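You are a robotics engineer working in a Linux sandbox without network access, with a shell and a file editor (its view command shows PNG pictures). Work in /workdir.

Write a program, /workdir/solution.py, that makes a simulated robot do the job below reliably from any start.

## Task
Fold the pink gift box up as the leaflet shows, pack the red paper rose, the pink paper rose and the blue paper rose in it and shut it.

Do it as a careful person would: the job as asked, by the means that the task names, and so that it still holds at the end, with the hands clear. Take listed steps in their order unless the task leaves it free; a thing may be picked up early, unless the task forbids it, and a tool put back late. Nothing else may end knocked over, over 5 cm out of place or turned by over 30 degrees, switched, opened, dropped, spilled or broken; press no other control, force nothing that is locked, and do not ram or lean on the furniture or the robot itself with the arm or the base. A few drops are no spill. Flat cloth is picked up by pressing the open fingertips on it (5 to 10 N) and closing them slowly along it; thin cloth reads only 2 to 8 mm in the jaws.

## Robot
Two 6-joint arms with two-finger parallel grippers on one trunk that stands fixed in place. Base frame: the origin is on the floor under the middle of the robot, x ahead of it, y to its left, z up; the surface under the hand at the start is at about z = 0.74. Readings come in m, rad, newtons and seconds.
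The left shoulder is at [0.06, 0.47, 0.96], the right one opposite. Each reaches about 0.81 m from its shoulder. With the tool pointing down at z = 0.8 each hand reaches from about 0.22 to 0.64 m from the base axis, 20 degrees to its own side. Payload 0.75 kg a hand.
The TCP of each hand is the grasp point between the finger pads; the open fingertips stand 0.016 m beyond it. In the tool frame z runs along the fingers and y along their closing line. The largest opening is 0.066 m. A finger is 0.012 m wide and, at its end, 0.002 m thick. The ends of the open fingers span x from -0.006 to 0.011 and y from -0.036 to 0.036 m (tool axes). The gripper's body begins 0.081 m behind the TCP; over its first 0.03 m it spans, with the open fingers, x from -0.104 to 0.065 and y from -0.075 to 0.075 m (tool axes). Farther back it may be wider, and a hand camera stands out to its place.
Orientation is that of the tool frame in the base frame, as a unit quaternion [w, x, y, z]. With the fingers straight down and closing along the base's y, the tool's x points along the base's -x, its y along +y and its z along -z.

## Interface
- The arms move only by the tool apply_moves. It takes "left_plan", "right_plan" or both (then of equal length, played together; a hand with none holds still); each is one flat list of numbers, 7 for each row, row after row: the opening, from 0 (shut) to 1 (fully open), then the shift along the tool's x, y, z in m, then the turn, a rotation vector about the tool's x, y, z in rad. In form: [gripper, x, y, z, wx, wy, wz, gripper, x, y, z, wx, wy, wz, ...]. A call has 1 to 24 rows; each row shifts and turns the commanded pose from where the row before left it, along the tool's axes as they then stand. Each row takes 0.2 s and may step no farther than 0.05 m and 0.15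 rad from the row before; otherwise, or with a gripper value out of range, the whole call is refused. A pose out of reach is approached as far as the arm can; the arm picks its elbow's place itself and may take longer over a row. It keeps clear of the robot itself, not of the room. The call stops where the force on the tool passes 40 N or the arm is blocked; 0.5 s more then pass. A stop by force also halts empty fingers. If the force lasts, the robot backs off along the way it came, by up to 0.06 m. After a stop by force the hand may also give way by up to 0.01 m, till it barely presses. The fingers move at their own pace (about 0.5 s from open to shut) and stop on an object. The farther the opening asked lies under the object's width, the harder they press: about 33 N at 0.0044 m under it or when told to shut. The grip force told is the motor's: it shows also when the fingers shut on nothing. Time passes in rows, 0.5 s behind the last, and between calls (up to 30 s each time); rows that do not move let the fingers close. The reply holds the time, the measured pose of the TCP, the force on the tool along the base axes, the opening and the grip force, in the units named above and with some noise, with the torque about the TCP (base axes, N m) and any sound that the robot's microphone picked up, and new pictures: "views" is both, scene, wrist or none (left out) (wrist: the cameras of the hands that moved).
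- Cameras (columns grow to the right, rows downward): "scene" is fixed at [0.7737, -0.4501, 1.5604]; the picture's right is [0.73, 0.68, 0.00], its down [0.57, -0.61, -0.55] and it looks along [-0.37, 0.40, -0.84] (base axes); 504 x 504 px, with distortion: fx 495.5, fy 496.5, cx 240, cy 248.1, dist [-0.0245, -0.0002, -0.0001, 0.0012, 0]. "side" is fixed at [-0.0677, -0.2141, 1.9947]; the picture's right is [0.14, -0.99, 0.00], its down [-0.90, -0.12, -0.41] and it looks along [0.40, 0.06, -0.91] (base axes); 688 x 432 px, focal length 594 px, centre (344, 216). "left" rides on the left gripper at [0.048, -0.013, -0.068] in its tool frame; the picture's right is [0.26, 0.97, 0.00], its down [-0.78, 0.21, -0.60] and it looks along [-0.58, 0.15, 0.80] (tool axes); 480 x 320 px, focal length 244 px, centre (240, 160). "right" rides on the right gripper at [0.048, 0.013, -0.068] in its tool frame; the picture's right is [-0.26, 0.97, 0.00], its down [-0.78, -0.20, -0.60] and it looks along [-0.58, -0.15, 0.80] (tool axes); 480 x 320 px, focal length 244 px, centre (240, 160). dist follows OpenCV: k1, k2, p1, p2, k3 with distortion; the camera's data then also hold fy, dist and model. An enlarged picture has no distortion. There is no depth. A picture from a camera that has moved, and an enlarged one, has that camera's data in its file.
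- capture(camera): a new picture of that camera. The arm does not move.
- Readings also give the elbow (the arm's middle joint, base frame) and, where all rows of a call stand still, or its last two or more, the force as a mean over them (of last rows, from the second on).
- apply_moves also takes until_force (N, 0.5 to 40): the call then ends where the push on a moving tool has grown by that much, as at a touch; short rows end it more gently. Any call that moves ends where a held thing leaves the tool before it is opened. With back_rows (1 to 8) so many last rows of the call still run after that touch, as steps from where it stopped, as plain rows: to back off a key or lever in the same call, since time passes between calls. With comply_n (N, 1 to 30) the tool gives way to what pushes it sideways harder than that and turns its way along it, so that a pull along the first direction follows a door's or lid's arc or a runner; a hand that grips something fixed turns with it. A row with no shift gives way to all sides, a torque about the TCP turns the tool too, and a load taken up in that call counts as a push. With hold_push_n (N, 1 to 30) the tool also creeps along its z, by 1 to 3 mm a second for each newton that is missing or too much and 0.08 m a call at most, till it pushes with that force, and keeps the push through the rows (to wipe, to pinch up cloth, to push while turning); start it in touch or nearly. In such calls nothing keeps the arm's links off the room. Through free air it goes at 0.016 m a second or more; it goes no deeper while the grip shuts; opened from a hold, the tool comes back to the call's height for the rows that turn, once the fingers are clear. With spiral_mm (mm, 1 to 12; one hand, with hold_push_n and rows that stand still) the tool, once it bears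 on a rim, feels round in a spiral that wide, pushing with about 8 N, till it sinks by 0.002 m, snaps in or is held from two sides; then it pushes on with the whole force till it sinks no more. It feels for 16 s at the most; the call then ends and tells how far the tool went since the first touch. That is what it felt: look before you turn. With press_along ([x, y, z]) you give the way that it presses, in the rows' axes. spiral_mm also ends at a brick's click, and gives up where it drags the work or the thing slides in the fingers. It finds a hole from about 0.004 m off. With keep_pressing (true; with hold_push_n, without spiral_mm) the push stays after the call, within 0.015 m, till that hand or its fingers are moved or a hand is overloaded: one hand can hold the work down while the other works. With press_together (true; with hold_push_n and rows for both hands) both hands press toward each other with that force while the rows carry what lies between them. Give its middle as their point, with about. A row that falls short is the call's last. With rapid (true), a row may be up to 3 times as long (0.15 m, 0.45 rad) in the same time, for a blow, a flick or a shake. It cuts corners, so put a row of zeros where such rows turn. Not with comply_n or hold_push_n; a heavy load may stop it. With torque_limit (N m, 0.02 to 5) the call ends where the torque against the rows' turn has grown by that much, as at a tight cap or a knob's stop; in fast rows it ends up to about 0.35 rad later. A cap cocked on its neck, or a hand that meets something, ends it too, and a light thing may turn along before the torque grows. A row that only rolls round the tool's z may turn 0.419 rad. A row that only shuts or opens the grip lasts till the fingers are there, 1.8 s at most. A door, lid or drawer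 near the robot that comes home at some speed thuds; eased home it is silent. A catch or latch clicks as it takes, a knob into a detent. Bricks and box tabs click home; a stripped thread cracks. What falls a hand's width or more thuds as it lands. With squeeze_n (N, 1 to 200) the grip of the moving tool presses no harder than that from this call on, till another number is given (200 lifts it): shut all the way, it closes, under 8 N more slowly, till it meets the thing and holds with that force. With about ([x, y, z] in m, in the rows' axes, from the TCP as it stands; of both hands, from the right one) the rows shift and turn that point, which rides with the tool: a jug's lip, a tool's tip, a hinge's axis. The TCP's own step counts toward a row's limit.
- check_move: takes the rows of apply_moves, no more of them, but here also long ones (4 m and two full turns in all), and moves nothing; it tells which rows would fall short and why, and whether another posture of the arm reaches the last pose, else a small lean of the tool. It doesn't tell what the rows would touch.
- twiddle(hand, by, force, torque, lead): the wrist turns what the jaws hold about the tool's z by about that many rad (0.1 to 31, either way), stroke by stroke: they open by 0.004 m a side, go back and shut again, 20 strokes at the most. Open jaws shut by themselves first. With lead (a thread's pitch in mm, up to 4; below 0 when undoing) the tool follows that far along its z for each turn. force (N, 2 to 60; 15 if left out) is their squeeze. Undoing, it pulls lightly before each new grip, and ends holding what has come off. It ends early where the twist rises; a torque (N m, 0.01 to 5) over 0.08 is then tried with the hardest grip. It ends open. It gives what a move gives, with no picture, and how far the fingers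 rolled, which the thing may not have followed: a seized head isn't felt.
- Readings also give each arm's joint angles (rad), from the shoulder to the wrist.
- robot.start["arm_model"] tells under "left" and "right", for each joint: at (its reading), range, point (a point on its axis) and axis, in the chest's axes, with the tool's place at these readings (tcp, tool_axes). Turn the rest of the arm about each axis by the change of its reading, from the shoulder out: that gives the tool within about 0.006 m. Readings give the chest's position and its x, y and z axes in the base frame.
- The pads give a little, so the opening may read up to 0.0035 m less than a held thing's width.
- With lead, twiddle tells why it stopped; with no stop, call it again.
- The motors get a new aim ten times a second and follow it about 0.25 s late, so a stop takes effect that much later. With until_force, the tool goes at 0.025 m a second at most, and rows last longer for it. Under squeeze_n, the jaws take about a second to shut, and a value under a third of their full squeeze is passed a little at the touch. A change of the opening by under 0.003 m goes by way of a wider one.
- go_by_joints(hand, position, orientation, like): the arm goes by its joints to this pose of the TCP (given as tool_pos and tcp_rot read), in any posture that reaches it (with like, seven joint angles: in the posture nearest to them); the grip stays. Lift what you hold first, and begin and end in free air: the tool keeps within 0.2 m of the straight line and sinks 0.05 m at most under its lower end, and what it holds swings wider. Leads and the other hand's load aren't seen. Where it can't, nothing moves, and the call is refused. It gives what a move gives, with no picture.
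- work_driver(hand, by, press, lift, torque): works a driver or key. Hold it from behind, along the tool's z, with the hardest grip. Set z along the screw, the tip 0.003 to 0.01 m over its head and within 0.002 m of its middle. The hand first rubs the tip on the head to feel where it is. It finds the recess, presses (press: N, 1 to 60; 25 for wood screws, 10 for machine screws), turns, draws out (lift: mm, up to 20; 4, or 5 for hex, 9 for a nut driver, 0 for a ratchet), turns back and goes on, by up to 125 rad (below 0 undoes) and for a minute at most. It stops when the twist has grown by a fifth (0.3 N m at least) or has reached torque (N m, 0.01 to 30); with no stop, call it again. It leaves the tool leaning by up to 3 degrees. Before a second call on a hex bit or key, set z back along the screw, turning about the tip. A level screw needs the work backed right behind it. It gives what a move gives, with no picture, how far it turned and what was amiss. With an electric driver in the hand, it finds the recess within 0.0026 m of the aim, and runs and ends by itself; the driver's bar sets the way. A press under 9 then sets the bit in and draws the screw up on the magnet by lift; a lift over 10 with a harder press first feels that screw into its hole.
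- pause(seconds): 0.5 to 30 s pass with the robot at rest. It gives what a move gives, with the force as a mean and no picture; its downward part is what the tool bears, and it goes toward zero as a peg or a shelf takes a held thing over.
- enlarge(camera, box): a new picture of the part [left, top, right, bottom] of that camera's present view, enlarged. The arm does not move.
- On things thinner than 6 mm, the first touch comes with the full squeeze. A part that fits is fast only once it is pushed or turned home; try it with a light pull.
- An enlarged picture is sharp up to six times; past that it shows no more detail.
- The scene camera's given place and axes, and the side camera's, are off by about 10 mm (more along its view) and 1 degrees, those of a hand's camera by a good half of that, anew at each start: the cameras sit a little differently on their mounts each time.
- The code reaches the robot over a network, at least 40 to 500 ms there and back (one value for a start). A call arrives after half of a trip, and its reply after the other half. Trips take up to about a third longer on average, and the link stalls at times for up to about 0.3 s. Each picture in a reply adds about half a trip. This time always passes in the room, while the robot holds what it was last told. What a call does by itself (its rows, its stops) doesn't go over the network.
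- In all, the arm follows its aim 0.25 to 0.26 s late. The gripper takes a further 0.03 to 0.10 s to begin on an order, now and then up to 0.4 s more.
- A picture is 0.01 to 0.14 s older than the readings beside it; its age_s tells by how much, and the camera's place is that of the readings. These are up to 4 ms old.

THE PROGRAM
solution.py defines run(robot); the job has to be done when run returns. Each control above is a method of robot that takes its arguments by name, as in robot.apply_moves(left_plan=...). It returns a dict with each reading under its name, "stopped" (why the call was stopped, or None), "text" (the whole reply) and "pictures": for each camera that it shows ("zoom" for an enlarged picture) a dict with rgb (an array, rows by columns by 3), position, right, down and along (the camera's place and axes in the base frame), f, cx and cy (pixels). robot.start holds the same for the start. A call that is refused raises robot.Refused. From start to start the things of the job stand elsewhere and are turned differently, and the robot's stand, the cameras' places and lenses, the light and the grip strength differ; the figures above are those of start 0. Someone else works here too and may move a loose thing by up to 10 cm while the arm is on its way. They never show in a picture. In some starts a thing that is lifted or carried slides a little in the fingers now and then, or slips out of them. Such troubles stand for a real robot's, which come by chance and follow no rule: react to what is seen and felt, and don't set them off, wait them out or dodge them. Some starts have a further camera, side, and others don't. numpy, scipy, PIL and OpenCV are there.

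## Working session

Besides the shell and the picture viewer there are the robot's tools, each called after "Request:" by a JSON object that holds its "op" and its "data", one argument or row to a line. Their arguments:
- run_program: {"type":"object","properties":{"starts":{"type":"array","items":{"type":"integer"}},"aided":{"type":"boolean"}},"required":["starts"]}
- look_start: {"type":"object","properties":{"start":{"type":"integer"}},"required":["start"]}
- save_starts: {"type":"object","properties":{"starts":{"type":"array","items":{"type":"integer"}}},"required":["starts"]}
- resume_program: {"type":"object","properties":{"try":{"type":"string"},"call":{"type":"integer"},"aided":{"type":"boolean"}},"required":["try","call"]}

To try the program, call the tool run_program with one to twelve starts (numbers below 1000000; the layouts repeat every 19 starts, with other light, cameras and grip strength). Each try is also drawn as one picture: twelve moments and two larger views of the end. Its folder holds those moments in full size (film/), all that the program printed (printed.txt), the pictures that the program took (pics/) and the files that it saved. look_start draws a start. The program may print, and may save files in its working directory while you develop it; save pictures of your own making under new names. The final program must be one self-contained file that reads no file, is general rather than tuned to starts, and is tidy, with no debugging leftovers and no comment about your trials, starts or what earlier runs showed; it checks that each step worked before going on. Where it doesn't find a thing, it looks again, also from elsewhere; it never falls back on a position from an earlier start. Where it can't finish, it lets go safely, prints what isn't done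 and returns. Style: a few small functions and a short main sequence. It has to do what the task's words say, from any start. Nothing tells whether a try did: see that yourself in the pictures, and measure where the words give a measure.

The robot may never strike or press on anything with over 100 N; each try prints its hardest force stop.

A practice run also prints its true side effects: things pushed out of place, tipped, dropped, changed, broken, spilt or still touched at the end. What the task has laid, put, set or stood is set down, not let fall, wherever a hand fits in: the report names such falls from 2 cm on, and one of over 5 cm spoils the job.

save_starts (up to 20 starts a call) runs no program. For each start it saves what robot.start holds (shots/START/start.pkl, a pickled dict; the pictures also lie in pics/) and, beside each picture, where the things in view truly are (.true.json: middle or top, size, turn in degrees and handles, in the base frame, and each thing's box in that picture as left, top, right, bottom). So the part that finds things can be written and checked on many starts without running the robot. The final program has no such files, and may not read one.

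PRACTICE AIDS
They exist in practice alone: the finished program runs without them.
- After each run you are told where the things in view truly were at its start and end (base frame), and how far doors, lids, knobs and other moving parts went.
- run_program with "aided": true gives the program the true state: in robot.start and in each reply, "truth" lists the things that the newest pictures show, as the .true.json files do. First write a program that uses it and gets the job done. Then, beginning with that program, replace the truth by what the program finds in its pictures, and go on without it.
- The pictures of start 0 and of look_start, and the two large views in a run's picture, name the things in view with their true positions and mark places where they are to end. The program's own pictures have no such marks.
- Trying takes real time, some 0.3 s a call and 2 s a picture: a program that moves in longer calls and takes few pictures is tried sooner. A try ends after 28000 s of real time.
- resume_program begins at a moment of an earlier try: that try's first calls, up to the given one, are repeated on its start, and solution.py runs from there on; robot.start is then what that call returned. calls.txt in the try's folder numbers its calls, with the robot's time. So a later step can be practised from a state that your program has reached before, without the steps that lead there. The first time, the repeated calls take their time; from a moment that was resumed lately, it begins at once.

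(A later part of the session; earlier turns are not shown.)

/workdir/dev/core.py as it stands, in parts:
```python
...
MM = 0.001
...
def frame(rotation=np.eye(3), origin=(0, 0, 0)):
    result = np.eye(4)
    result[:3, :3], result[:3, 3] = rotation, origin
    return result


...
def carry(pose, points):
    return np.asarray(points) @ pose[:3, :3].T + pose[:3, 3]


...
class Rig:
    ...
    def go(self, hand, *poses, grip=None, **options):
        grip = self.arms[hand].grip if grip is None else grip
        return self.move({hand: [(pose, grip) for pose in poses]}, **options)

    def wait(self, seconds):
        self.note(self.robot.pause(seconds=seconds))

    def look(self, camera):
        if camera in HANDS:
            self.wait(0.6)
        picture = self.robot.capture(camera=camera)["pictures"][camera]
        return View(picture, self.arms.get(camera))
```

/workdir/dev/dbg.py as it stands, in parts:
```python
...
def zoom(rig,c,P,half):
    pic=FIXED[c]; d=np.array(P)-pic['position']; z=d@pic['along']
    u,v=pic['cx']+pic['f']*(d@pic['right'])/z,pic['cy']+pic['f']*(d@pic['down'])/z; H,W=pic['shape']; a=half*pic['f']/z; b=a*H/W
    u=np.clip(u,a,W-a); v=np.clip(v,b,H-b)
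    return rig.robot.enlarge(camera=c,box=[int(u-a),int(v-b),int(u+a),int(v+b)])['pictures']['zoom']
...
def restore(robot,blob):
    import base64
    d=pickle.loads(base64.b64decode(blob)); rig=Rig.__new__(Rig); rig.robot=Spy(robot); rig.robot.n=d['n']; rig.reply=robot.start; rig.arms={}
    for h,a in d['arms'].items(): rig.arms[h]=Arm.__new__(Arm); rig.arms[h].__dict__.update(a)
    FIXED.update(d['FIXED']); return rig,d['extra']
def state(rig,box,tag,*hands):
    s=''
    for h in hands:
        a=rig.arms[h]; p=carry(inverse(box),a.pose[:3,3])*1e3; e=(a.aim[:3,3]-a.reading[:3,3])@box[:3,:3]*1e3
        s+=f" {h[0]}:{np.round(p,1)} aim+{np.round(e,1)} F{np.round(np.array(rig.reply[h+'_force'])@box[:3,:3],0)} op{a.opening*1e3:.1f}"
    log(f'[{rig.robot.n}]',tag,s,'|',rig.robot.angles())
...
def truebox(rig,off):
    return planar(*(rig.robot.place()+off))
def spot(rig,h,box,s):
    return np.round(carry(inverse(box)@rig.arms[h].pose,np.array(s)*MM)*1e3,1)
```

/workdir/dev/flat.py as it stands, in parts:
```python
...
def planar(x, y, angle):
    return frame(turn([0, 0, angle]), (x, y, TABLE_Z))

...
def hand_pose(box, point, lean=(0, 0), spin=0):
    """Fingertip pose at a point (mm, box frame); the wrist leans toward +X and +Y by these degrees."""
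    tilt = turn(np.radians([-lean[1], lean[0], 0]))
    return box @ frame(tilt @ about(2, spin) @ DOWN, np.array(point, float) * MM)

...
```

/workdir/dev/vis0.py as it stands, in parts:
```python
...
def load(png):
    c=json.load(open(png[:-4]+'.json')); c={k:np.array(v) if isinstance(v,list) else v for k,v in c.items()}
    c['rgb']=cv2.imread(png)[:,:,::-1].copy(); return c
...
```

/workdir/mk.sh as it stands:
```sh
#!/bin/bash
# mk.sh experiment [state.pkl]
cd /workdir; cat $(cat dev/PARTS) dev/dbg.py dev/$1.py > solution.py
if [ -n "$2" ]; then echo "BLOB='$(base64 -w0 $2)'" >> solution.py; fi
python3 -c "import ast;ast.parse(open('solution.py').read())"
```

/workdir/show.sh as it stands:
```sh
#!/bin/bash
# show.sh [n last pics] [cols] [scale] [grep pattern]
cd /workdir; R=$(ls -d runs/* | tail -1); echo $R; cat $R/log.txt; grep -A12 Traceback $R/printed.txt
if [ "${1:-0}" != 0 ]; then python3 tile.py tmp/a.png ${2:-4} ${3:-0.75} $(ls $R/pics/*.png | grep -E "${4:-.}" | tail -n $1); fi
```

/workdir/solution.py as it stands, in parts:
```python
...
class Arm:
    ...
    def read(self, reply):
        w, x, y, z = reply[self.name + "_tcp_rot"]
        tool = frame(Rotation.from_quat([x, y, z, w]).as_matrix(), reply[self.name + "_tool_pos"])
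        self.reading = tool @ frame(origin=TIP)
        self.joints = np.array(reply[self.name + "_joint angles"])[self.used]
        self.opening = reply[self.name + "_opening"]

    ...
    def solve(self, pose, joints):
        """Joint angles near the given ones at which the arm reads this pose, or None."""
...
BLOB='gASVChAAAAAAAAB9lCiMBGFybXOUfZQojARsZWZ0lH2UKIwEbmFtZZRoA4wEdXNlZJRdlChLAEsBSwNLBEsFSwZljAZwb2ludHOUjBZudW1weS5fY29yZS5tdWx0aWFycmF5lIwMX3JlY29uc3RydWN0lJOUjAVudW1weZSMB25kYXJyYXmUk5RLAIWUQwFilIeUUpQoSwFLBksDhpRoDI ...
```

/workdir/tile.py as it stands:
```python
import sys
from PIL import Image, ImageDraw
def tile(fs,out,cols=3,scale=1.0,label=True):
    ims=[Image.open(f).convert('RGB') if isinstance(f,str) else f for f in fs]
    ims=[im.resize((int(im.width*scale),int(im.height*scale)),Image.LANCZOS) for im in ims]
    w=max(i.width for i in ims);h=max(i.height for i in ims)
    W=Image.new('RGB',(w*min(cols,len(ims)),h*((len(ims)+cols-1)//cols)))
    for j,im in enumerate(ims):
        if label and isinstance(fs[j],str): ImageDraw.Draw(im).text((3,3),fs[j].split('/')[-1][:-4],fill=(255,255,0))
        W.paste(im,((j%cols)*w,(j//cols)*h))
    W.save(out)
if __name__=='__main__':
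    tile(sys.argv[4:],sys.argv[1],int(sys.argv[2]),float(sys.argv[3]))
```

View /workdir/tmp/a.png

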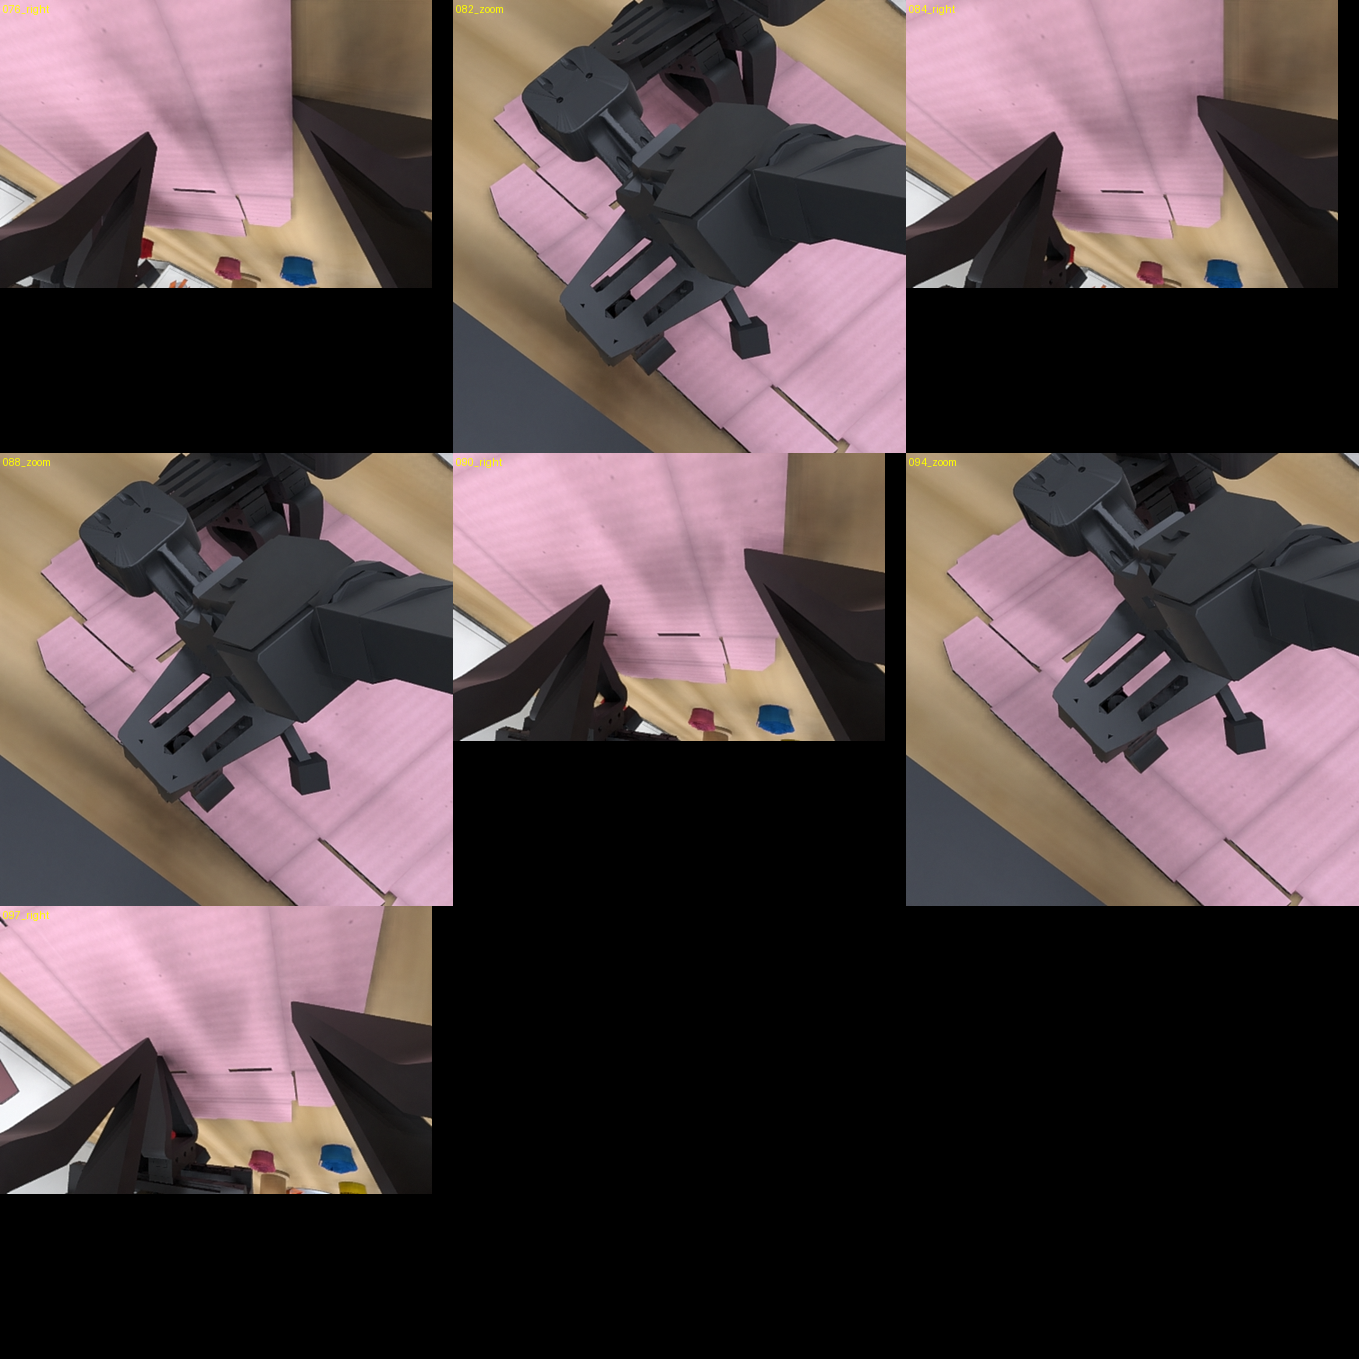

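```bash
cd /workdir && cat > dev/e5.py <<'E'
def run(robot):
    rig,ex=restore(robot,BLOB)
    place=ex['place']; off=place-np.array([.371,-.074,np.radians(-10)])
    box=planar(*place)
    H=lambda p,l,s: hand_pose(box,p,l,s)
    for z in (6,-10):
        rig.go('left',H((30,30,z+2.5),(0,35),-90)); state(rig,box,f'z{z}','left')
    S=np.array([5,33,0.])
    R=lambda x,z: H((x,-20,z),(-20,-10),90)@frame(origin=-S*MM)
    def st(t): state(rig,box,f'{t} {spot(rig,"right",box,S)}','right')
    rig.go('right',R(-128,50),grip=1)
    for k in range(4):
        box=truebox(rig,off)
        rig.go('right',R(-124,15),R(-122,-2)); st('down')
        rig.go('right',R(-100,-2)); st('in')
        rig.go('right',R(-96,28)); st('up')
        if rig.robot.truth['right side']['now']>8: break
    for a in (45,60,75,90):
        r=28 if a<50 else 33; rig.go('right',R(-71.5-r*np.cos(np.radians(a)),r*np.sin(np.radians(a))+6)); st(f'a{a}')
        if a in (45,90): zoom(rig,'scene',carry(box,[-0.05,0,0.03]),0.13); rig.look('right')
    for a in (80,60):
        r=37; rig.go('right',R(-71.5-r*np.cos(np.radians(a)),r*np.sin(np.radians(a)))); st(f'a{a}')
    rig.go('right',R(-120,70)); state(rig,box,f'off','right')
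    for i in range(3): rig.wait(3); state(rig,box,'wait')
E
./mk.sh e5 runs/009_start8/s0.pkl
```

```text
(no output)
```

Request:
{"op": "resume_program", "data": {
  "try": "009_start8",
  "call": 46,
  "aided": true
}}

```text
start 8: the program ran to its end; ended at 130 s after 31 calls; force stops 0; side effects: gift is still touched; picture: runs/012_start8/film.png
truly, at the start (base frame, m): pink gift box middle [0.371, -0.074, 0.741], turned 170.0 degrees; paper rose middle [0.531, 0.149, 0.753], turned -80.0 degrees; pink gift box inside top [0.371, -0.075, 0.743], turned 170.0 degrees; paper rose middle [0.406, 0.214, 0.754], turned 23.0 degrees; paper rose middle [0.299, 0.179, 0.754], turned -28.0 degrees; glue applicator middle [0.42, 0.325, 0.804], turned -90.0 degrees; fringed pompom middle [0.29, 0.35, 0.751], turned 90.0 degrees; pink gift box back wall middle [0.354, -0.171, 0.741], turned to -0.0 degrees (shut 90.0, open 0.0); pink gift box right back ear middle [0.263, -0.154, 0.741], turned to 0.0 degrees (shut 90.0, open 0.0); pink gift box right side middle [0.279, -0.058, 0.741], turned to 0.0 degrees (shut 90.0, open 0.0); pink gift box left back ear middle [0.446, -0.186, 0.741], turned to 0.0 degrees (shut 90.0, open 0.0); pink gift box left side middle [0.463, -0.09, 0.741], turned to 0.0 degrees (shut 90.0, open 0.0); pink gift box lid middle [0.338, -0.262, 0.741], turned to 0.0 degrees (shut 90.0, open 0.0); pink gift box right lid wing middle [0.255, -0.25, 0.741], turned to 0.0 degrees (shut 90.0, open 0.0); pink gift box front wall middle [0.388, 0.023, 0.741], turned to -0.0 degrees (shut 90.0, open 0.0); dotted tin lid middle [0.375, 0.475, 0.752], turned -90.0 degrees
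truly, at the end (base frame, m): pink gift box middle [0.375, -0.077, 0.741], turned 169.0 degrees; paper rose middle [0.531, 0.149, 0.753], turned -80.0 degrees; pink gift box inside top [0.375, -0.079, 0.743], turned 169.0 degrees; paper rose middle [0.406, 0.214, 0.754], turned 23.0 degrees; paper rose middle [0.299, 0.179, 0.754], turned -28.0 degrees; pink gift box front wall middle [0.393, 0.019, 0.742], turned to 0.0 degrees (shut 90.0, open 0.0); pink gift box left side middle [0.467, -0.094, 0.741], turned to 0.0 degrees (shut 90.0, open 0.0); pink gift box left front ear middle [0.485, 0.004, 0.742], turned to 0.0 degrees (shut 90.0, open 0.0); pink gift box right side middle [0.284, -0.06, 0.741], turned to 0.0 degrees (shut 90.0, open 0.0); pink gift box wall top middle [0.398, 0.044, 0.742], turned to -0.0 degrees (shut 90.0, open 0.0); pink gift box inner wall middle [0.402, 0.068, 0.742], turned to -0.0 degrees (shut 90.0, open 0.0); pink gift box right back ear middle [0.266, -0.156, 0.742], turned to 0.8 degrees (shut 90.0, open 0.0); pink gift box back wall middle [0.357, -0.174, 0.741], turned to 0.0 degrees (shut 90.0, open 0.0); pink gift box right front ear middle [0.302, 0.038, 0.742], turned to 0.2 degrees (shut 90.0, open 0.0); pink gift box left back ear middle [0.449, -0.19, 0.742], turned to 0.0 degrees (shut 90.0, open 0.0); pink gift box right lid wing middle [0.258, -0.253, 0.742], turned to -0.0 degrees (shut 90.0, open 0.0)
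truly, parts that move: pink gift box back wall turns from 90 (shut) to 0 (open) degrees: -0 at the start, -0 to -0 on the way, 0 at the end; pink gift box right back ear turns from 90 (shut) to 0 (open) degrees: 0 at the start, 0 to 0.8 on the way, 0.8 at the end; pink gift box right side turns from 90 (shut) to 0 (open) degrees: 0 at the start, -0.2 to 0 on the way, 0 at the end; pink gift box left back ear turns from 90 (shut) to 0 (open) degrees: 0 at the start, 0 to 0 on the way, 0 at the end; pink gift box left side turns from 90 (shut) to 0 (open) degrees: 0 at the start, 0 to 0 on the way, 0 at the end; pink gift box lid turns from 90 (shut) to 0 (open) degrees: 0 at the start, 0 to 0 on the way, 0 at the end; pink gift box right lid wing turns from 90 (shut) to 0 (open) degrees: 0 at the start, 0 to 0 on the way, -0 at the end; pink gift box front wall turns from 90 (shut) to 0 (open) degrees: -0 at the start, -0 to -0 on the way, 0 at the end
```

```bash
cd /workdir && ./show.sh 4 2 0.9
```

```text
runs/012_start8
[47] z6  l:[34.  27.6 11.1] aim+[-3.9  2.5 -2.7] F[ 1. -0.  2.] op0.1 |  box=[0.371, -0.074, 0.741],170.0,0
[48] z-10  l:[35.4 26.8  6.8] aim+[ -5.4   3.2 -14.5] F[-7.  8. 15.] op0.1 |  box=[0.372, -0.076, 0.741],170.0,0
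   call 50 ["right hand out of reach, approached as far as the arm can: row 2 (row 2: the arm would meet the robot's body; short by 0.003 m and 0.0 rad)"]
[50] down [-123.8  -16.9   22.5]  r:[-93.  -13.   34.8] aim+[0. 0. 0.] F[0. 2. 2.] op66.1 |  box=[0.373, -0.077, 0.741],170.0,0
[51] in [-109.1  -21.5    2.5]  r:[-78.5 -16.6  14.7] aim+[ 9.4  0.5 -4.6] F[ -8. -12.  22.] op65.7 | RB=1 box=[0.373, -0.077, 0.741],170.0,0
[52] up [-97.6 -29.   13.9]  r:[-66.6 -24.7  25.6] aim+[ 1.7  8.6 14.5] F[-0.  0. -3.] op66.2 | RB=1 box=[0.374, -0.077, 0.741],170.0,0
   call 53 ["right hand out of reach, approached as far as the arm can: row 1 (row 1: the arm would meet the robot's body; short by 0.004 m and 0.0 rad)"]
[53] down [-120.4  -20.9   13.3]  r:[-89.5 -16.9  25.4] aim+[0. 0. 0.] F[0. 2. 2.] op66.2 | RB=1 box=[0.374, -0.077, 0.741],170.0,0
[54] in [-108.7  -22.8    2.8]  r:[-77.9 -18.2  14.8] aim+[ 8.8  2.1 -4.6] F[-6. -9. 12.] op66.2 | RB=1 box=[0.374, -0.077, 0.741],170.0,0
[55] up [-99.3 -27.3  17.4]  r:[-68.4 -22.9  29.4] aim+[ 3.5  6.9 10.8] F[ 0.  0. -4.] op66.2 | RB=1 box=[0.374, -0.077, 0.741],170.0,0
   call 56 ["right hand out of reach, approached as far as the arm can: row 2 (row 2: the arm would meet the robot's body; short by 0.018 m and 0.0 rad)"]
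[56] down [-123.7  -20.4   15.7]  r:[-92.9 -16.5  27.9] aim+[0. 0. 0.] F[1. 3. 1.] op66.2 | RB=1 box=[0.374, -0.077, 0.741],170.0,0
[57] in [-108.1  -21.2    2.9]  r:[-77.2 -16.9  14.9] aim+[ 8.2  0.8 -4.7] F[-5. -9. 12.] op66.2 | RB=1 box=[0.374, -0.077, 0.741],170.0,0
[58] up [-98.4 -26.   16.7]  r:[-67.4 -21.8  28.4] aim+[ 2.5  5.7 11.7] F[ 0.  1. -3.] op66.2 | RB=1 box=[0.374, -0.077, 0.741],170.0,0
   call 59 ["right hand out of reach, approached as far as the arm can: row 2 (row 2: the arm would meet the robot's body; short by 0.015 m and 0.0 rad)"]
[59] down [-122.7  -17.5   15.5]  r:[-91.8 -13.7  27.6] aim+[0. 0. 0.] F[0. 2. 1.] op66.2 | RB=1 box=[0.375, -0.077, 0.741],170.0,0
[60] in [-111.3  -22.     2.5]  r:[-80.5 -17.1  14.5] aim+[11.4  1.  -4.3] F[ -9. -13.  21.] op66.2 | RB=1 box=[0.375, -0.077, 0.741],170.0,0
[61] up [-97.7 -29.8  15. ]  r:[-66.8 -25.4  26.7] aim+[ 1.9  9.4 13.4] F[ 0. -1. -5.] op66.2 | RB=1 box=[0.375, -0.077, 0.741],170.0,0
[62] a45 [-94.3 -29.3  16.4]  r:[-63.4 -24.9  28.2] aim+[3.1 9.  9.7] F[ 0. -0. -2.] op66.2 | RB=1 box=[0.375, -0.077, 0.741],170.0,0
[66] a60 [-91.6 -29.1  21.2]  r:[-60.6 -24.6  32.8] aim+[ 3.6  8.5 13.9] F[-0.  0. -4.] op66.2 | RB=1 box=[0.375, -0.077, 0.741],170.0,0
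[67] a75 [-84.  -27.7  25. ]  r:[-53.  -23.3  36.6] aim+[ 4.   7.3 13.4] F[ 0.  1. -4.] op66.2 | RB=1 box=[0.375, -0.077, 0.741],170.0,0
[68] a90 [-74.7 -27.2  27.7]  r:[-43.7 -22.8  39.4] aim+[ 3.2  6.8 11.7] F[ 0. -0. -3.] op66.2 | RB=1 box=[0.375, -0.077, 0.741],170.0,0
[72] a80 [-77.3 -24.5  28.8]  r:[-46.3 -20.4  40.6] aim+[-0.8  4.4  7.9] F[ 1.  5. -1.] op66.2 | RB=1 box=[0.375, -0.077, 0.741],170.0,0
[73] a60 [-90.1 -23.2  25.6]  r:[-59.2 -19.1  37.4] aim+[-0.   3.1  6.7] F[ 1.  4. -1.] op66.2 | RB=1 box=[0.375, -0.077, 0.741],169.0,0
[74] off  r:[-90.2 -18.4  73.2] aim+[1.  2.4 8.8] F[ 2.  5. -3.] op66.2 | RB=1 box=[0.375, -0.077, 0.741],169.0,0
[75] wait  | RB=1 box=[0.375, -0.077, 0.741],169.0,0
[76] wait  | RB=1 box=[0.375, -0.077, 0.741],169.0,0
[77] wait  | RB=1 box=[0.375, -0.077, 0.741],169.0,0
```

```bash
cd /workdir && sed -i 's/(-20,-10),90/(-14,-10),90/' dev/e5.py && ./mk.sh e5 runs/009_start8/s0.pkl
```

```text
(no output)
```

Request:
{"op": "resume_program", "data": {
  "try": "009_start8",
  "call": 46,
  "aided": true
}}

```text
start 8: the program ran to its end; ended at 131 s after 31 calls; force stops 0; side effects: gift is still touched; picture: runs/013_start8/film.png
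truly, at the start (base frame, m): pink gift box middle [0.371, -0.074, 0.741], turned 170.0 degrees; paper rose middle [0.531, 0.149, 0.753], turned -80.0 degrees; pink gift box inside top [0.371, -0.075, 0.743], turned 170.0 degrees; paper rose middle [0.406, 0.214, 0.754], turned 23.0 degrees; paper rose middle [0.299, 0.179, 0.754], turned -28.0 degrees; glue applicator middle [0.42, 0.325, 0.804], turned -90.0 degrees; fringed pompom middle [0.29, 0.35, 0.751], turned 90.0 degrees; pink gift box back wall middle [0.354, -0.171, 0.741], turned to -0.0 degrees (shut 90.0, open 0.0); pink gift box right back ear middle [0.263, -0.154, 0.741], turned to 0.0 degrees (shut 90.0, open 0.0); pink gift box right side middle [0.279, -0.058, 0.741], turned to 0.0 degrees (shut 90.0, open 0.0); pink gift box left back ear middle [0.446, -0.186, 0.741], turned to 0.0 degrees (shut 90.0, open 0.0); pink gift box left side middle [0.463, -0.09, 0.741], turned to 0.0 degrees (shut 90.0, open 0.0); pink gift box lid middle [0.338, -0.262, 0.741], turned to 0.0 degrees (shut 90.0, open 0.0); pink gift box right lid wing middle [0.255, -0.25, 0.741], turned to 0.0 degrees (shut 90.0, open 0.0); pink gift box front wall middle [0.388, 0.023, 0.741], turned to -0.0 degrees (shut 90.0, open 0.0); dotted tin lid middle [0.375, 0.475, 0.752], turned -90.0 degrees
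truly, at the end (base frame, m): pink gift box middle [0.385, -0.083, 0.741], turned 179.0 degrees; paper rose middle [0.531, 0.149, 0.753], turned -80.0 degrees; pink gift box inside top [0.385, -0.085, 0.743], turned 179.0 degrees; paper rose middle [0.406, 0.214, 0.754], turned 23.0 degrees; paper rose middle [0.299, 0.179, 0.754], turned -28.0 degrees; pink gift box front wall middle [0.388, 0.015, 0.742], turned to 0.1 degrees (shut 90.0, open 0.0); pink gift box left side middle [0.478, -0.086, 0.742], turned to 0.3 degrees (shut 90.0, open 0.0); pink gift box left front ear middle [0.481, 0.014, 0.742], turned to 0.1 degrees (shut 90.0, open 0.0); pink gift box right side middle [0.292, -0.081, 0.741], turned to 0.0 degrees (shut 90.0, open 0.0); pink gift box wall top middle [0.388, 0.04, 0.742], turned to -0.0 degrees (shut 90.0, open 0.0); pink gift box inner wall middle [0.389, 0.064, 0.742], turned to -0.0 degrees (shut 90.0, open 0.0); pink gift box right back ear middle [0.29, -0.179, 0.742], turned to 0.1 degrees (shut 90.0, open 0.0); pink gift box right front ear middle [0.295, 0.019, 0.742], turned to 0.0 degrees (shut 90.0, open 0.0); pink gift box back wall middle [0.383, -0.182, 0.742], turned to 0.1 degrees (shut 90.0, open 0.0); pink gift box left back ear middle [0.476, -0.183, 0.742], turned to 0.0 degrees (shut 90.0, open 0.0); pink gift box right lid wing middle [0.297, -0.275, 0.742], turned to -0.0 degrees (shut 90.0, open 0.0)
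truly, parts that move: pink gift box back wall turns from 90 (shut) to 0 (open) degrees: -0 at the start, -0 to 0.1 on the way, 0.1 at the end; pink gift box right back ear turns from 90 (shut) to 0 (open) degrees: 0 at the start, 0 to 0.1 on the way, 0.1 at the end; pink gift box right side turns from 90 (shut) to 0 (open) degrees: 0 at the start, 0 to 1.2 on the way, 0 at the end; pink gift box left back ear turns from 90 (shut) to 0 (open) degrees: 0 at the start, 0 to 0 on the way, 0 at the end; pink gift box left side turns from 90 (shut) to 0 (open) degrees: 0 at the start, 0 to 0.3 on the way, 0.3 at the end; pink gift box lid turns from 90 (shut) to 0 (open) degrees: 0 at the start, -0.2 to 0 on the way, -0.2 at the end; pink gift box right lid wing turns from 90 (shut) to 0 (open) degrees: 0 at the start, 0 to 0 on the way, -0 at the end; pink gift box front wall turns from 90 (shut) to 0 (open) degrees: -0 at the start, -0 to 0.1 on the way, 0.1 at the end
```

```bash
cd /workdir && ./show.sh 4 2 0.9
```

```text
runs/013_start8
[47] z6  l:[33.9 27.9 11. ] aim+[-3.8  2.1 -2.6] F[ 1. -0.  2.] op0.1 |  box=[0.371, -0.074, 0.741],170.0,0
[48] z-10  l:[35.7 27.   6.8] aim+[ -5.7   3.  -14.5] F[-7.  8. 15.] op0.1 |  box=[0.372, -0.076, 0.741],170.0,0
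[50] down [-121.3  -17.7    1.6]  r:[-89.5 -13.4  10.7] aim+[-0.6 -2.4 -3.9] F[-0.  1.  2.] op66.1 |  box=[0.373, -0.077, 0.741],170.0,0
[51] in [-114.   -18.6    0.1]  r:[-82.2 -13.3   9. ] aim+[14.2 -2.5 -2.1] F[-7. -7.  8.] op66.1 |  box=[0.374, -0.077, 0.741],170.0,0
[52] up [-96.4 -26.7  17.6]  r:[-64.5 -22.3  26.1] aim+[ 0.6  6.5 10.7] F[ 1.  0. -4.] op66.1 | Rs=1 box=[0.377, -0.079, 0.741],172.0,0
[53] down [-120.1  -16.4    2.2]  r:[-88.2 -12.3  11.2] aim+[-1.9 -3.4 -4.3] F[0. 1. 2.] op66.1 | Rs=1 box=[0.377, -0.079, 0.741],172.0,0
[54] in [-114.5  -18.6    0.1]  r:[-82.7 -13.4   8.9] aim+[14.6 -2.5 -2. ] F[-8. -9.  8.] op66.1 | Rs=1 box=[0.377, -0.079, 0.741],172.0,0
[55] up [-98.4 -24.4  18.9]  r:[-66.5 -19.9  27.4] aim+[2.6 4.1 9.4] F[ 1.  0. -4.] op66.1 |  box=[0.38, -0.081, 0.741],174.0,0
[56] down [-121.2  -15.9    2.7]  r:[-89.3 -11.8  11.6] aim+[-0.9 -4.  -4.8] F[0. 1. 2.] op66.1 |  box=[0.38, -0.081, 0.741],174.0,0
[57] in [-114.9  -19.     0.3]  r:[-83.1 -13.4   9. ] aim+[15.  -2.4 -2.1] F[ -9. -11.  10.] op66.1 |  box=[0.38, -0.081, 0.741],174.0,0
[58] up [-97.7 -24.5  18. ]  r:[-65.7 -20.   26.5] aim+[ 1.8  4.2 10.3] F[ 0. -0. -3.] op66.1 | Rs=1 box=[0.382, -0.082, 0.741],176.0,0
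[59] down [-119.6  -15.8    2.8]  r:[-87.7 -11.7  11.7] aim+[-2.5 -4.1 -4.9] F[0. 1. 2.] op66.1 | Rs=1 box=[0.382, -0.082, 0.741],176.0,0
[60] in [-114.9  -17.9    0.2]  r:[-83.1 -12.5   8.7] aim+[15.  -3.4 -1.9] F[-10. -11.  12.] op66.1 | Rs=1 box=[0.382, -0.082, 0.741],176.0,0
[61] up [-98.8 -25.1  18.1]  r:[-66.9 -20.6  26.6] aim+[ 3.   4.8 10.3] F[ 0.  0. -3.] op66.1 |  box=[0.385, -0.083, 0.741],179.0,0
[62] a45 [-93.1 -23.3  21.6]  r:[-61.2 -18.8  30.3] aim+[1.9 3.  4.3] F[-1. -2. -2.] op66.1 |  box=[0.385, -0.083, 0.741],179.0,0
[66] a60 [-90.7 -24.4  24.7]  r:[-58.7 -19.8  33.1] aim+[ 2.8  3.9 10.3] F[ 1.  1. -4.] op66.1 |  box=[0.385, -0.083, 0.741],179.0,0
[67] a75 [-82.8 -23.7  29. ]  r:[-50.8 -19.1  37.4] aim+[2.8 3.4 9.3] F[-0.  0. -5.] op66.1 |  box=[0.385, -0.083, 0.741],179.0,0
[68] a90 [-72.8 -21.8  33.8]  r:[-40.9 -17.3  42.4] aim+[1.4 1.6 5.4] F[-1. -2. -3.] op66.1 |  box=[0.385, -0.083, 0.741],179.0,0
[72] a80 [-75.5 -20.4  33.3]  r:[-43.5 -16.2  41.9] aim+[-2.5  0.4  3.3] F[ 2.  4. -1.] op66.1 |  box=[0.385, -0.083, 0.741],179.0,0
[73] a60 [-88.6 -20.4  27.4]  r:[-56.7 -16.   36. ] aim+[-1.5  0.3  4.8] F[ 3.  4. -2.] op66.1 |  box=[0.385, -0.083, 0.741],179.0,0
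[74] off  r:[-87.4 -14.3  72.5] aim+[-0.7 -1.5  6.2] F[ 2.  5. -4.] op66.1 |  box=[0.385, -0.083, 0.741],179.0,0
[75] wait  |  box=[0.385, -0.083, 0.741],179.0,0
[76] wait  |  box=[0.385, -0.083, 0.741],179.0,0
[77] wait  |  box=[0.385, -0.083, 0.741],179.0,0
```

```bash
cd /workdir && sed -i "s/\['now'\]:.0f}\" for k in SHORT if k in s.fresh and abs(s.truth\[k\]\['now'\])>0.5/['now']:.1f}\" for k in SHORT if k in s.fresh and abs(s.truth[k]['now'])>0.15/" dev/dbg.py && grep -n "in s.fresh" dev/dbg.py && cat > dev/e5.py <<'E'
def run(robot):
    rig,ex=restore(robot,BLOB)
    place=ex['place']; off=place-np.array([.371,-.074,np.radians(-10)])
    box=planar(*place)
    H=lambda p,l,s: hand_pose(box,p,l,s)
    rig.go('right',H((-110,-100,80),(0,-20),0))
    rig.go('left',H((55,10,60),(10,35),0))
    for z in (6,-20):
        rig.go('left',H((55,10,z+2.5),(10,35),0)); state(rig,box,f'z{z}','left')
    S=np.array([0,33,0.])
    R=lambda x,z: H((x,0,z),(-12,0),90)@frame(origin=-S*MM)
    def st(t): state(rig,box,f'{t} {spot(rig,"right",box,S)}','right')
    rig.go('right',R(-120,60),grip=1)
    for k in range(2):
        box=truebox(rig,off)
        rig.go('right',R(-120,15),R(-120,-3)); st('down')
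        rig.go('right',R(-96,-3)); st('in')
        if k==0: zoom(rig,'side',carry(box,[-0.05,0,0.03]),0.2); rig.look('right')
        for z in (3,6,8,9,10,11,12,13,14,15,16,18):
            rig.go('right',R(-96,z)); st(f'z{z}')
            if spot(rig,"right",box,S)[0]>-105: break
        rig.go('right',R(-110,30)); st('up')
        if rig.robot.truth['right side']['now']>8: break
E
./mk.sh e5 runs/009_start8/s0.pkl
```

```text
23:        o=' '.join(f"{SHORT[k]}={s.truth[k]['now']:.1f}" for k in SHORT if k in s.fresh and abs(s.truth[k]['now'])>0.15)
24:        if '' in s.fresh: t=s.truth['']; o+=f" box={t['centre']},{t['yaw']},{t['tilt']}"
```

Request:
{"op": "resume_program", "data": {
  "try": "009_start8",
  "call": 46,
  "aided": true
}}

```text
start 8: the program crashed; ended at 90 s after 1 calls; force stops 0; side effects: none; picture: runs/014_start8/film.png
truly, at the start (base frame, m): pink gift box middle [0.371, -0.074, 0.741], turned 170.0 degrees; paper rose middle [0.531, 0.149, 0.753], turned -80.0 degrees; pink gift box inside top [0.371, -0.075, 0.743], turned 170.0 degrees; paper rose middle [0.406, 0.214, 0.754], turned 23.0 degrees; paper rose middle [0.299, 0.179, 0.754], turned -28.0 degrees; glue applicator middle [0.42, 0.325, 0.804], turned -90.0 degrees; fringed pompom middle [0.29, 0.35, 0.751], turned 90.0 degrees; pink gift box back wall middle [0.354, -0.171, 0.741], turned to -0.0 degrees (shut 90.0, open 0.0); pink gift box right back ear middle [0.263, -0.154, 0.741], turned to 0.0 degrees (shut 90.0, open 0.0); pink gift box right side middle [0.279, -0.058, 0.741], turned to 0.0 degrees (shut 90.0, open 0.0); pink gift box left back ear middle [0.446, -0.186, 0.741], turned to 0.0 degrees (shut 90.0, open 0.0); pink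 gift box left side middle [0.463, -0.09, 0.741], turned to 0.0 degrees (shut 90.0, open 0.0); pink gift box lid middle [0.338, -0.262, 0.741], turned to 0.0 degrees (shut 90.0, open 0.0); pink gift box right lid wing middle [0.255, -0.25, 0.741], turned to 0.0 degrees (shut 90.0, open 0.0); pink gift box front wall middle [0.388, 0.023, 0.741], turned to -0.0 degrees (shut 90.0, open 0.0); dotted tin lid middle [0.375, 0.475, 0.752], turned -90.0 degrees
truly, at the end (base frame, m): pink gift box middle [0.371, -0.074, 0.741], turned 170.0 degrees; paper rose middle [0.531, 0.149, 0.753], turned -80.0 degrees; pink gift box inside top [0.371, -0.075, 0.743], turned 170.0 degrees; paper rose middle [0.406, 0.214, 0.754], turned 23.0 degrees; paper rose middle [0.299, 0.179, 0.754], turned -28.0 degrees; pink gift box right back ear middle [0.263, -0.154, 0.741], turned to 0.0 degrees (shut 90.0, open 0.0); pink gift box left side middle [0.463, -0.09, 0.741], turned to 0.0 degrees (shut 90.0, open 0.0); pink gift box front wall middle [0.388, 0.023, 0.741], turned to -0.0 degrees (shut 90.0, open 0.0); pink gift box left front ear middle [0.48, 0.009, 0.741], turned to -0.0 degrees (shut 90.0, open 0.0); pink gift box wall top middle [0.392, 0.048, 0.741], turned to 0.0 degrees (shut 90.0, open 0.0); pink gift box right lid wing middle [0.255, -0.25, 0.741], turned to 0.0 degrees (shut 90.0, open 0.0); pink gift box right side middle [0.279, -0.058, 0.741], turned to 0.0 degrees (shut 90.0, open 0.0); pink gift box back wall middle [0.354, -0.171, 0.741], turned to -0.0 degrees (shut 90.0, open 0.0); pink gift box inner wall middle [0.397, 0.072, 0.741], turned to 0.0 degrees (shut 90.0, open 0.0); pink gift box left back ear middle [0.446, -0.186, 0.741], turned to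 0.0 degrees (shut 90.0, open 0.0); pink gift box right front ear middle [0.297, 0.041, 0.741], turned to -0.0 degrees (shut 90.0, open 0.0)
truly, parts that move: pink gift box back wall turns from 90 (shut) to 0 (open) degrees: -0 at the start, -0 to -0 on the way, -0 at the end; pink gift box right back ear turns from 90 (shut) to 0 (open) degrees: 0 at the start, 0 to 0 on the way, 0 at the end; pink gift box right side turns from 90 (shut) to 0 (open) degrees: 0 at the start, 0 to 0 on the way, 0 at the end; pink gift box left back ear turns from 90 (shut) to 0 (open) degrees: 0 at the start, 0 to 0 on the way, 0 at the end; pink gift box left side turns from 90 (shut) to 0 (open) degrees: 0 at the start, 0 to 0 on the way, 0 at the end; pink gift box lid turns from 90 (shut) to 0 (open) degrees: 0 at the start, 0 to 0 on the way, 0 at the end; pink gift box right lid wing turns from 90 (shut) to 0 (open) degrees: 0 at the start, 0 to 0 on the way, 0 at the end; pink gift box front wall turns from 90 (shut) to 0 (open) degrees: -0 at the start, -0 to -0 on the way, -0 at the end
Traceback (most recent call last):
  File "solution.py", line 510, in run
    rig.go('left',H((55,10,60),(10,35),0))
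    ~~~~~~^^^^^^^^^^^^^^^^^^^^^^^^^^^^^^^^
  File "solution.py", line 194, in go
    return self.move({hand: [(pose, grip) for pose in poses]}, **options)
           ~~~~~~~~~^^^^^^^^^^^^^^^^^^^^^^^^^^^^^^^^^^^^^^^^^^^^^^^^^^^^^
  File "solution.py", line 484, in _logged
    ok=_move(s,paths,**k)
  File "solution.py", line 179, in move
    rows = self.rows(paths, step, swing)
  File "solution.py", line 173, in rows
    state[hand] = self.arms[hand].order(nudged(start, way * i / count), state[hand][1])
                  ~~~~~~~~~~~~~~~~~~~~~^^^^^^^^^^^^^^^^^^^^^^^^^^^^^^^^^^^^^^^^^^^^^^^^
  File "solution.py", line 144, in order
    raise Failed(f"the {self.name} arm does not reach {np.round(pose[:3, 3], 3)}")
<run_path>.Failed: the left arm does not reach [ 0.423 -0.068  0.8  ]
```

```bash
cd /workdir && ./show.sh 2 2 1.2
```

```text
runs/014_start8
Traceback (most recent call last):
  File "solution.py", line 510, in run
    rig.go('left',H((55,10,60),(10,35),0))
    ~~~~~~^^^^^^^^^^^^^^^^^^^^^^^^^^^^^^^^
  File "solution.py", line 194, in go
    return self.move({hand: [(pose, grip) for pose in poses]}, **options)
           ~~~~~~~~~^^^^^^^^^^^^^^^^^^^^^^^^^^^^^^^^^^^^^^^^^^^^^^^^^^^^^
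  File "solution.py", line 484, in _logged
    ok=_move(s,paths,**k)ls: cannot access 'runs/014_start8/pics/*.png': No such file or directory
Traceback (most recent call last):
  File "/workdir/tile.py", line 13, in <module>
    tile(sys.argv[4:],sys.argv[1],int(sys.argv[2]),float(sys.argv[3]))
    ~~~~^^^^^^^^^^^^^^^^^^^^^^^^^^^^^^^^^^^^^^^^^^^^^^^^^^^^^^^^^^^^^^
  File "/workdir/tile.py", line 6, in tile
    w=max(i.width for i in ims);h=max(i.height for i in ims)
ValueError: max() iterable argument is empty
```

```bash
cd /workdir && cat > dry.py <<'E'
"""dry.py start : runs solution.py on a purely kinematic stand-in (no contact, no pictures) to catch reach errors."""
import sys,os,pickle,runpy,json,base64,numpy as np
from scipy.spatial.transform import Rotation
S=sys.argv[1]; start=pickle.load(open(f'/workdir/shots/{S}/start.pkl','rb'))
import glob
truth=[t for f in glob.glob(f'/workdir/shots/{S}/pics/*.true.json') for t in json.load(open(f))['things']]
os.chdir('/workdir/tmp'); G=runpy.run_path('/workdir/solution.py')
class R:
    class Refused(Exception): pass
    def __init__(s):
        s.a={h:G['Arm'](start,h) for h in G['HANDS']}; s.start=dict(start,truth=truth); s.rows=0
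        if 'BLOB' in G:
            d=pickle.loads(base64.b64decode(G['BLOB']))
            for h in s.a: s.a[h].aim=d['arms'][h]['aim']; s.a[h].joints=d['arms'][h]['joints']
    def reply(s):
        r=dict(start,truth=truth,stopped=None,text='')
        for h,a in s.a.items():
            t=a.aim@G['frame'](origin=-G['TIP']); x,y,z,w=Rotation.from_matrix(t[:3,:3]).as_quat()
            q=np.zeros(7); q[a.used]=a.joints
            r.update({h+'_tool_pos':t[:3,3],h+'_tcp_rot':[w,x,y,z],h+'_joint angles':q,h+'_opening':a.grip*.066})
        return r
    def apply_moves(s,left_plan=None,right_plan=None,**k):
        for h,p in (('left',left_plan),('right',right_plan)):
            if p is None: continue
            a=s.a[h]
            for r in np.reshape(p,(-1,7)):
                m=3 if k.get('rapid') else 1
                assert np.linalg.norm(r[1:4])<=.05*m and np.linalg.norm(r[4:])<=.15*m,r
                a.aim=a.aim@G['frame'](origin=-G['TIP'])@G['frame'](G['turn'](r[4:]),r[1:4])@G['frame'](origin=G['TIP']); a.grip=r[0]
                q=a.solve(a.aim,a.joints); assert q is not None,'reach'; a.joints=q
        return s.reply()
    def pause(s,**k): return s.reply()
    def capture(s,camera): return dict(s.reply(),pictures={camera:start['pictures'].get(camera,start['pictures']['scene'])})
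    def enlarge(s,**k): return dict(s.reply(),pictures={'zoom':start['pictures']['scene']})
G['run'](R()); print('dry ok')
E
sed -i "s/H((55,10,60),(10,35),0)/H((45,10,60),(0,40),0)/; s/H((55,10,z+2.5),(10,35),0)/H((45,10,z+2.5),(0,40),0)/" dev/e5.py; ./mk.sh e5 runs/009_start8/s0.pkl; python3 dry.py 8 2>&1 | tail -3
```

```text
dry ok
```

Request:
{"op": "resume_program", "data": {
  "try": "009_start8",
  "call": 46,
  "aided": true
}}

```text
start 8: the program ran to its end; ended at 131 s after 37 calls; force stops 0; side effects: gift is still touched; picture: runs/015_start8/film.png
truly, at the start (base frame, m): pink gift box middle [0.371, -0.074, 0.741], turned 170.0 degrees; paper rose middle [0.531, 0.149, 0.753], turned -80.0 degrees; pink gift box inside top [0.371, -0.075, 0.743], turned 170.0 degrees; paper rose middle [0.406, 0.214, 0.754], turned 23.0 degrees; paper rose middle [0.299, 0.179, 0.754], turned -28.0 degrees; glue applicator middle [0.42, 0.325, 0.804], turned -90.0 degrees; fringed pompom middle [0.29, 0.35, 0.751], turned 90.0 degrees; pink gift box back wall middle [0.354, -0.171, 0.741], turned to -0.0 degrees (shut 90.0, open 0.0); pink gift box right back ear middle [0.263, -0.154, 0.741], turned to 0.0 degrees (shut 90.0, open 0.0); pink gift box right side middle [0.279, -0.058, 0.741], turned to 0.0 degrees (shut 90.0, open 0.0); pink gift box left back ear middle [0.446, -0.186, 0.741], turned to 0.0 degrees (shut 90.0, open 0.0); pink gift box left side middle [0.463, -0.09, 0.741], turned to 0.0 degrees (shut 90.0, open 0.0); pink gift box lid middle [0.338, -0.262, 0.741], turned to 0.0 degrees (shut 90.0, open 0.0); pink gift box right lid wing middle [0.255, -0.25, 0.741], turned to 0.0 degrees (shut 90.0, open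 0.0); pink gift box front wall middle [0.388, 0.023, 0.741], turned to -0.0 degrees (shut 90.0, open 0.0); dotted tin lid middle [0.375, 0.475, 0.752], turned -90.0 degrees
truly, at the end (base frame, m): pink gift box middle [0.382, -0.085, 0.741], turned 172.0 degrees; paper rose middle [0.531, 0.149, 0.753], turned -80.0 degrees; pink gift box inside top [0.381, -0.087, 0.743], turned 172.0 degrees; paper rose middle [0.406, 0.214, 0.754], turned 23.0 degrees; paper rose middle [0.299, 0.179, 0.754], turned -28.0 degrees; pink gift box right side middle [0.289, -0.072, 0.741], turned to -0.0 degrees (shut 90.0, open 0.0); pink gift box left side middle [0.474, -0.098, 0.742], turned to 1.4 degrees (shut 90.0, open 0.0); pink gift box left front ear middle [0.488, 0.001, 0.742], turned to 0.0 degrees (shut 90.0, open 0.0); pink gift box front wall middle [0.395, 0.012, 0.742], turned to 0.0 degrees (shut 90.0, open 0.0); pink gift box right front ear middle [0.303, 0.027, 0.742], turned to 0.0 degrees (shut 90.0, open 0.0); pink gift box wall top middle [0.399, 0.037, 0.742], turned to -0.0 degrees (shut 90.0, open 0.0); pink gift box right back ear middle [0.276, -0.169, 0.742], turned to 0.2 degrees (shut 90.0, open 0.0); pink gift box left back ear middle [0.46, -0.195, 0.742], turned to 0.3 degrees (shut 90.0, open 0.0); pink gift box inner wall middle [0.402, 0.061, 0.742], turned to -0.0 degrees (shut 90.0, open 0.0); pink gift box back wall middle [0.368, -0.182, 0.742], turned to 0.4 degrees (shut 90.0, open 0.0); pink gift box right lid wing middle [0.272, -0.266, 0.742], turned to -0.0 degrees (shut 90.0, open 0.0)
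truly, parts that move: pink gift box back wall turns from 90 (shut) to 0 (open) degrees: -0 at the start, -0 to 0.4 on the way, 0.4 at the end; pink gift box right back ear turns from 90 (shut) to 0 (open) degrees: 0 at the start, 0 to 0.2 on the way, 0.2 at the end; pink gift box right side turns from 90 (shut) to 0 (open) degrees: 0 at the start, 0 to 7 on the way, -0 at the end; pink gift box left back ear turns from 90 (shut) to 0 (open) degrees: 0 at the start, 0 to 0.3 on the way, 0.3 at the end; pink gift box left side turns from 90 (shut) to 0 (open) degrees: 0 at the start, 0 to 1.4 on the way, 1.4 at the end; pink gift box lid turns from 90 (shut) to 0 (open) degrees: 0 at the start, 0 to 0 on the way, 0 at the end; pink gift box right lid wing turns from 90 (shut) to 0 (open) degrees: 0 at the start, 0 to 0 on the way, -0 at the end; pink gift box front wall turns from 90 (shut) to 0 (open) degrees: -0 at the start, -0 to -0 on the way, 0 at the end
```

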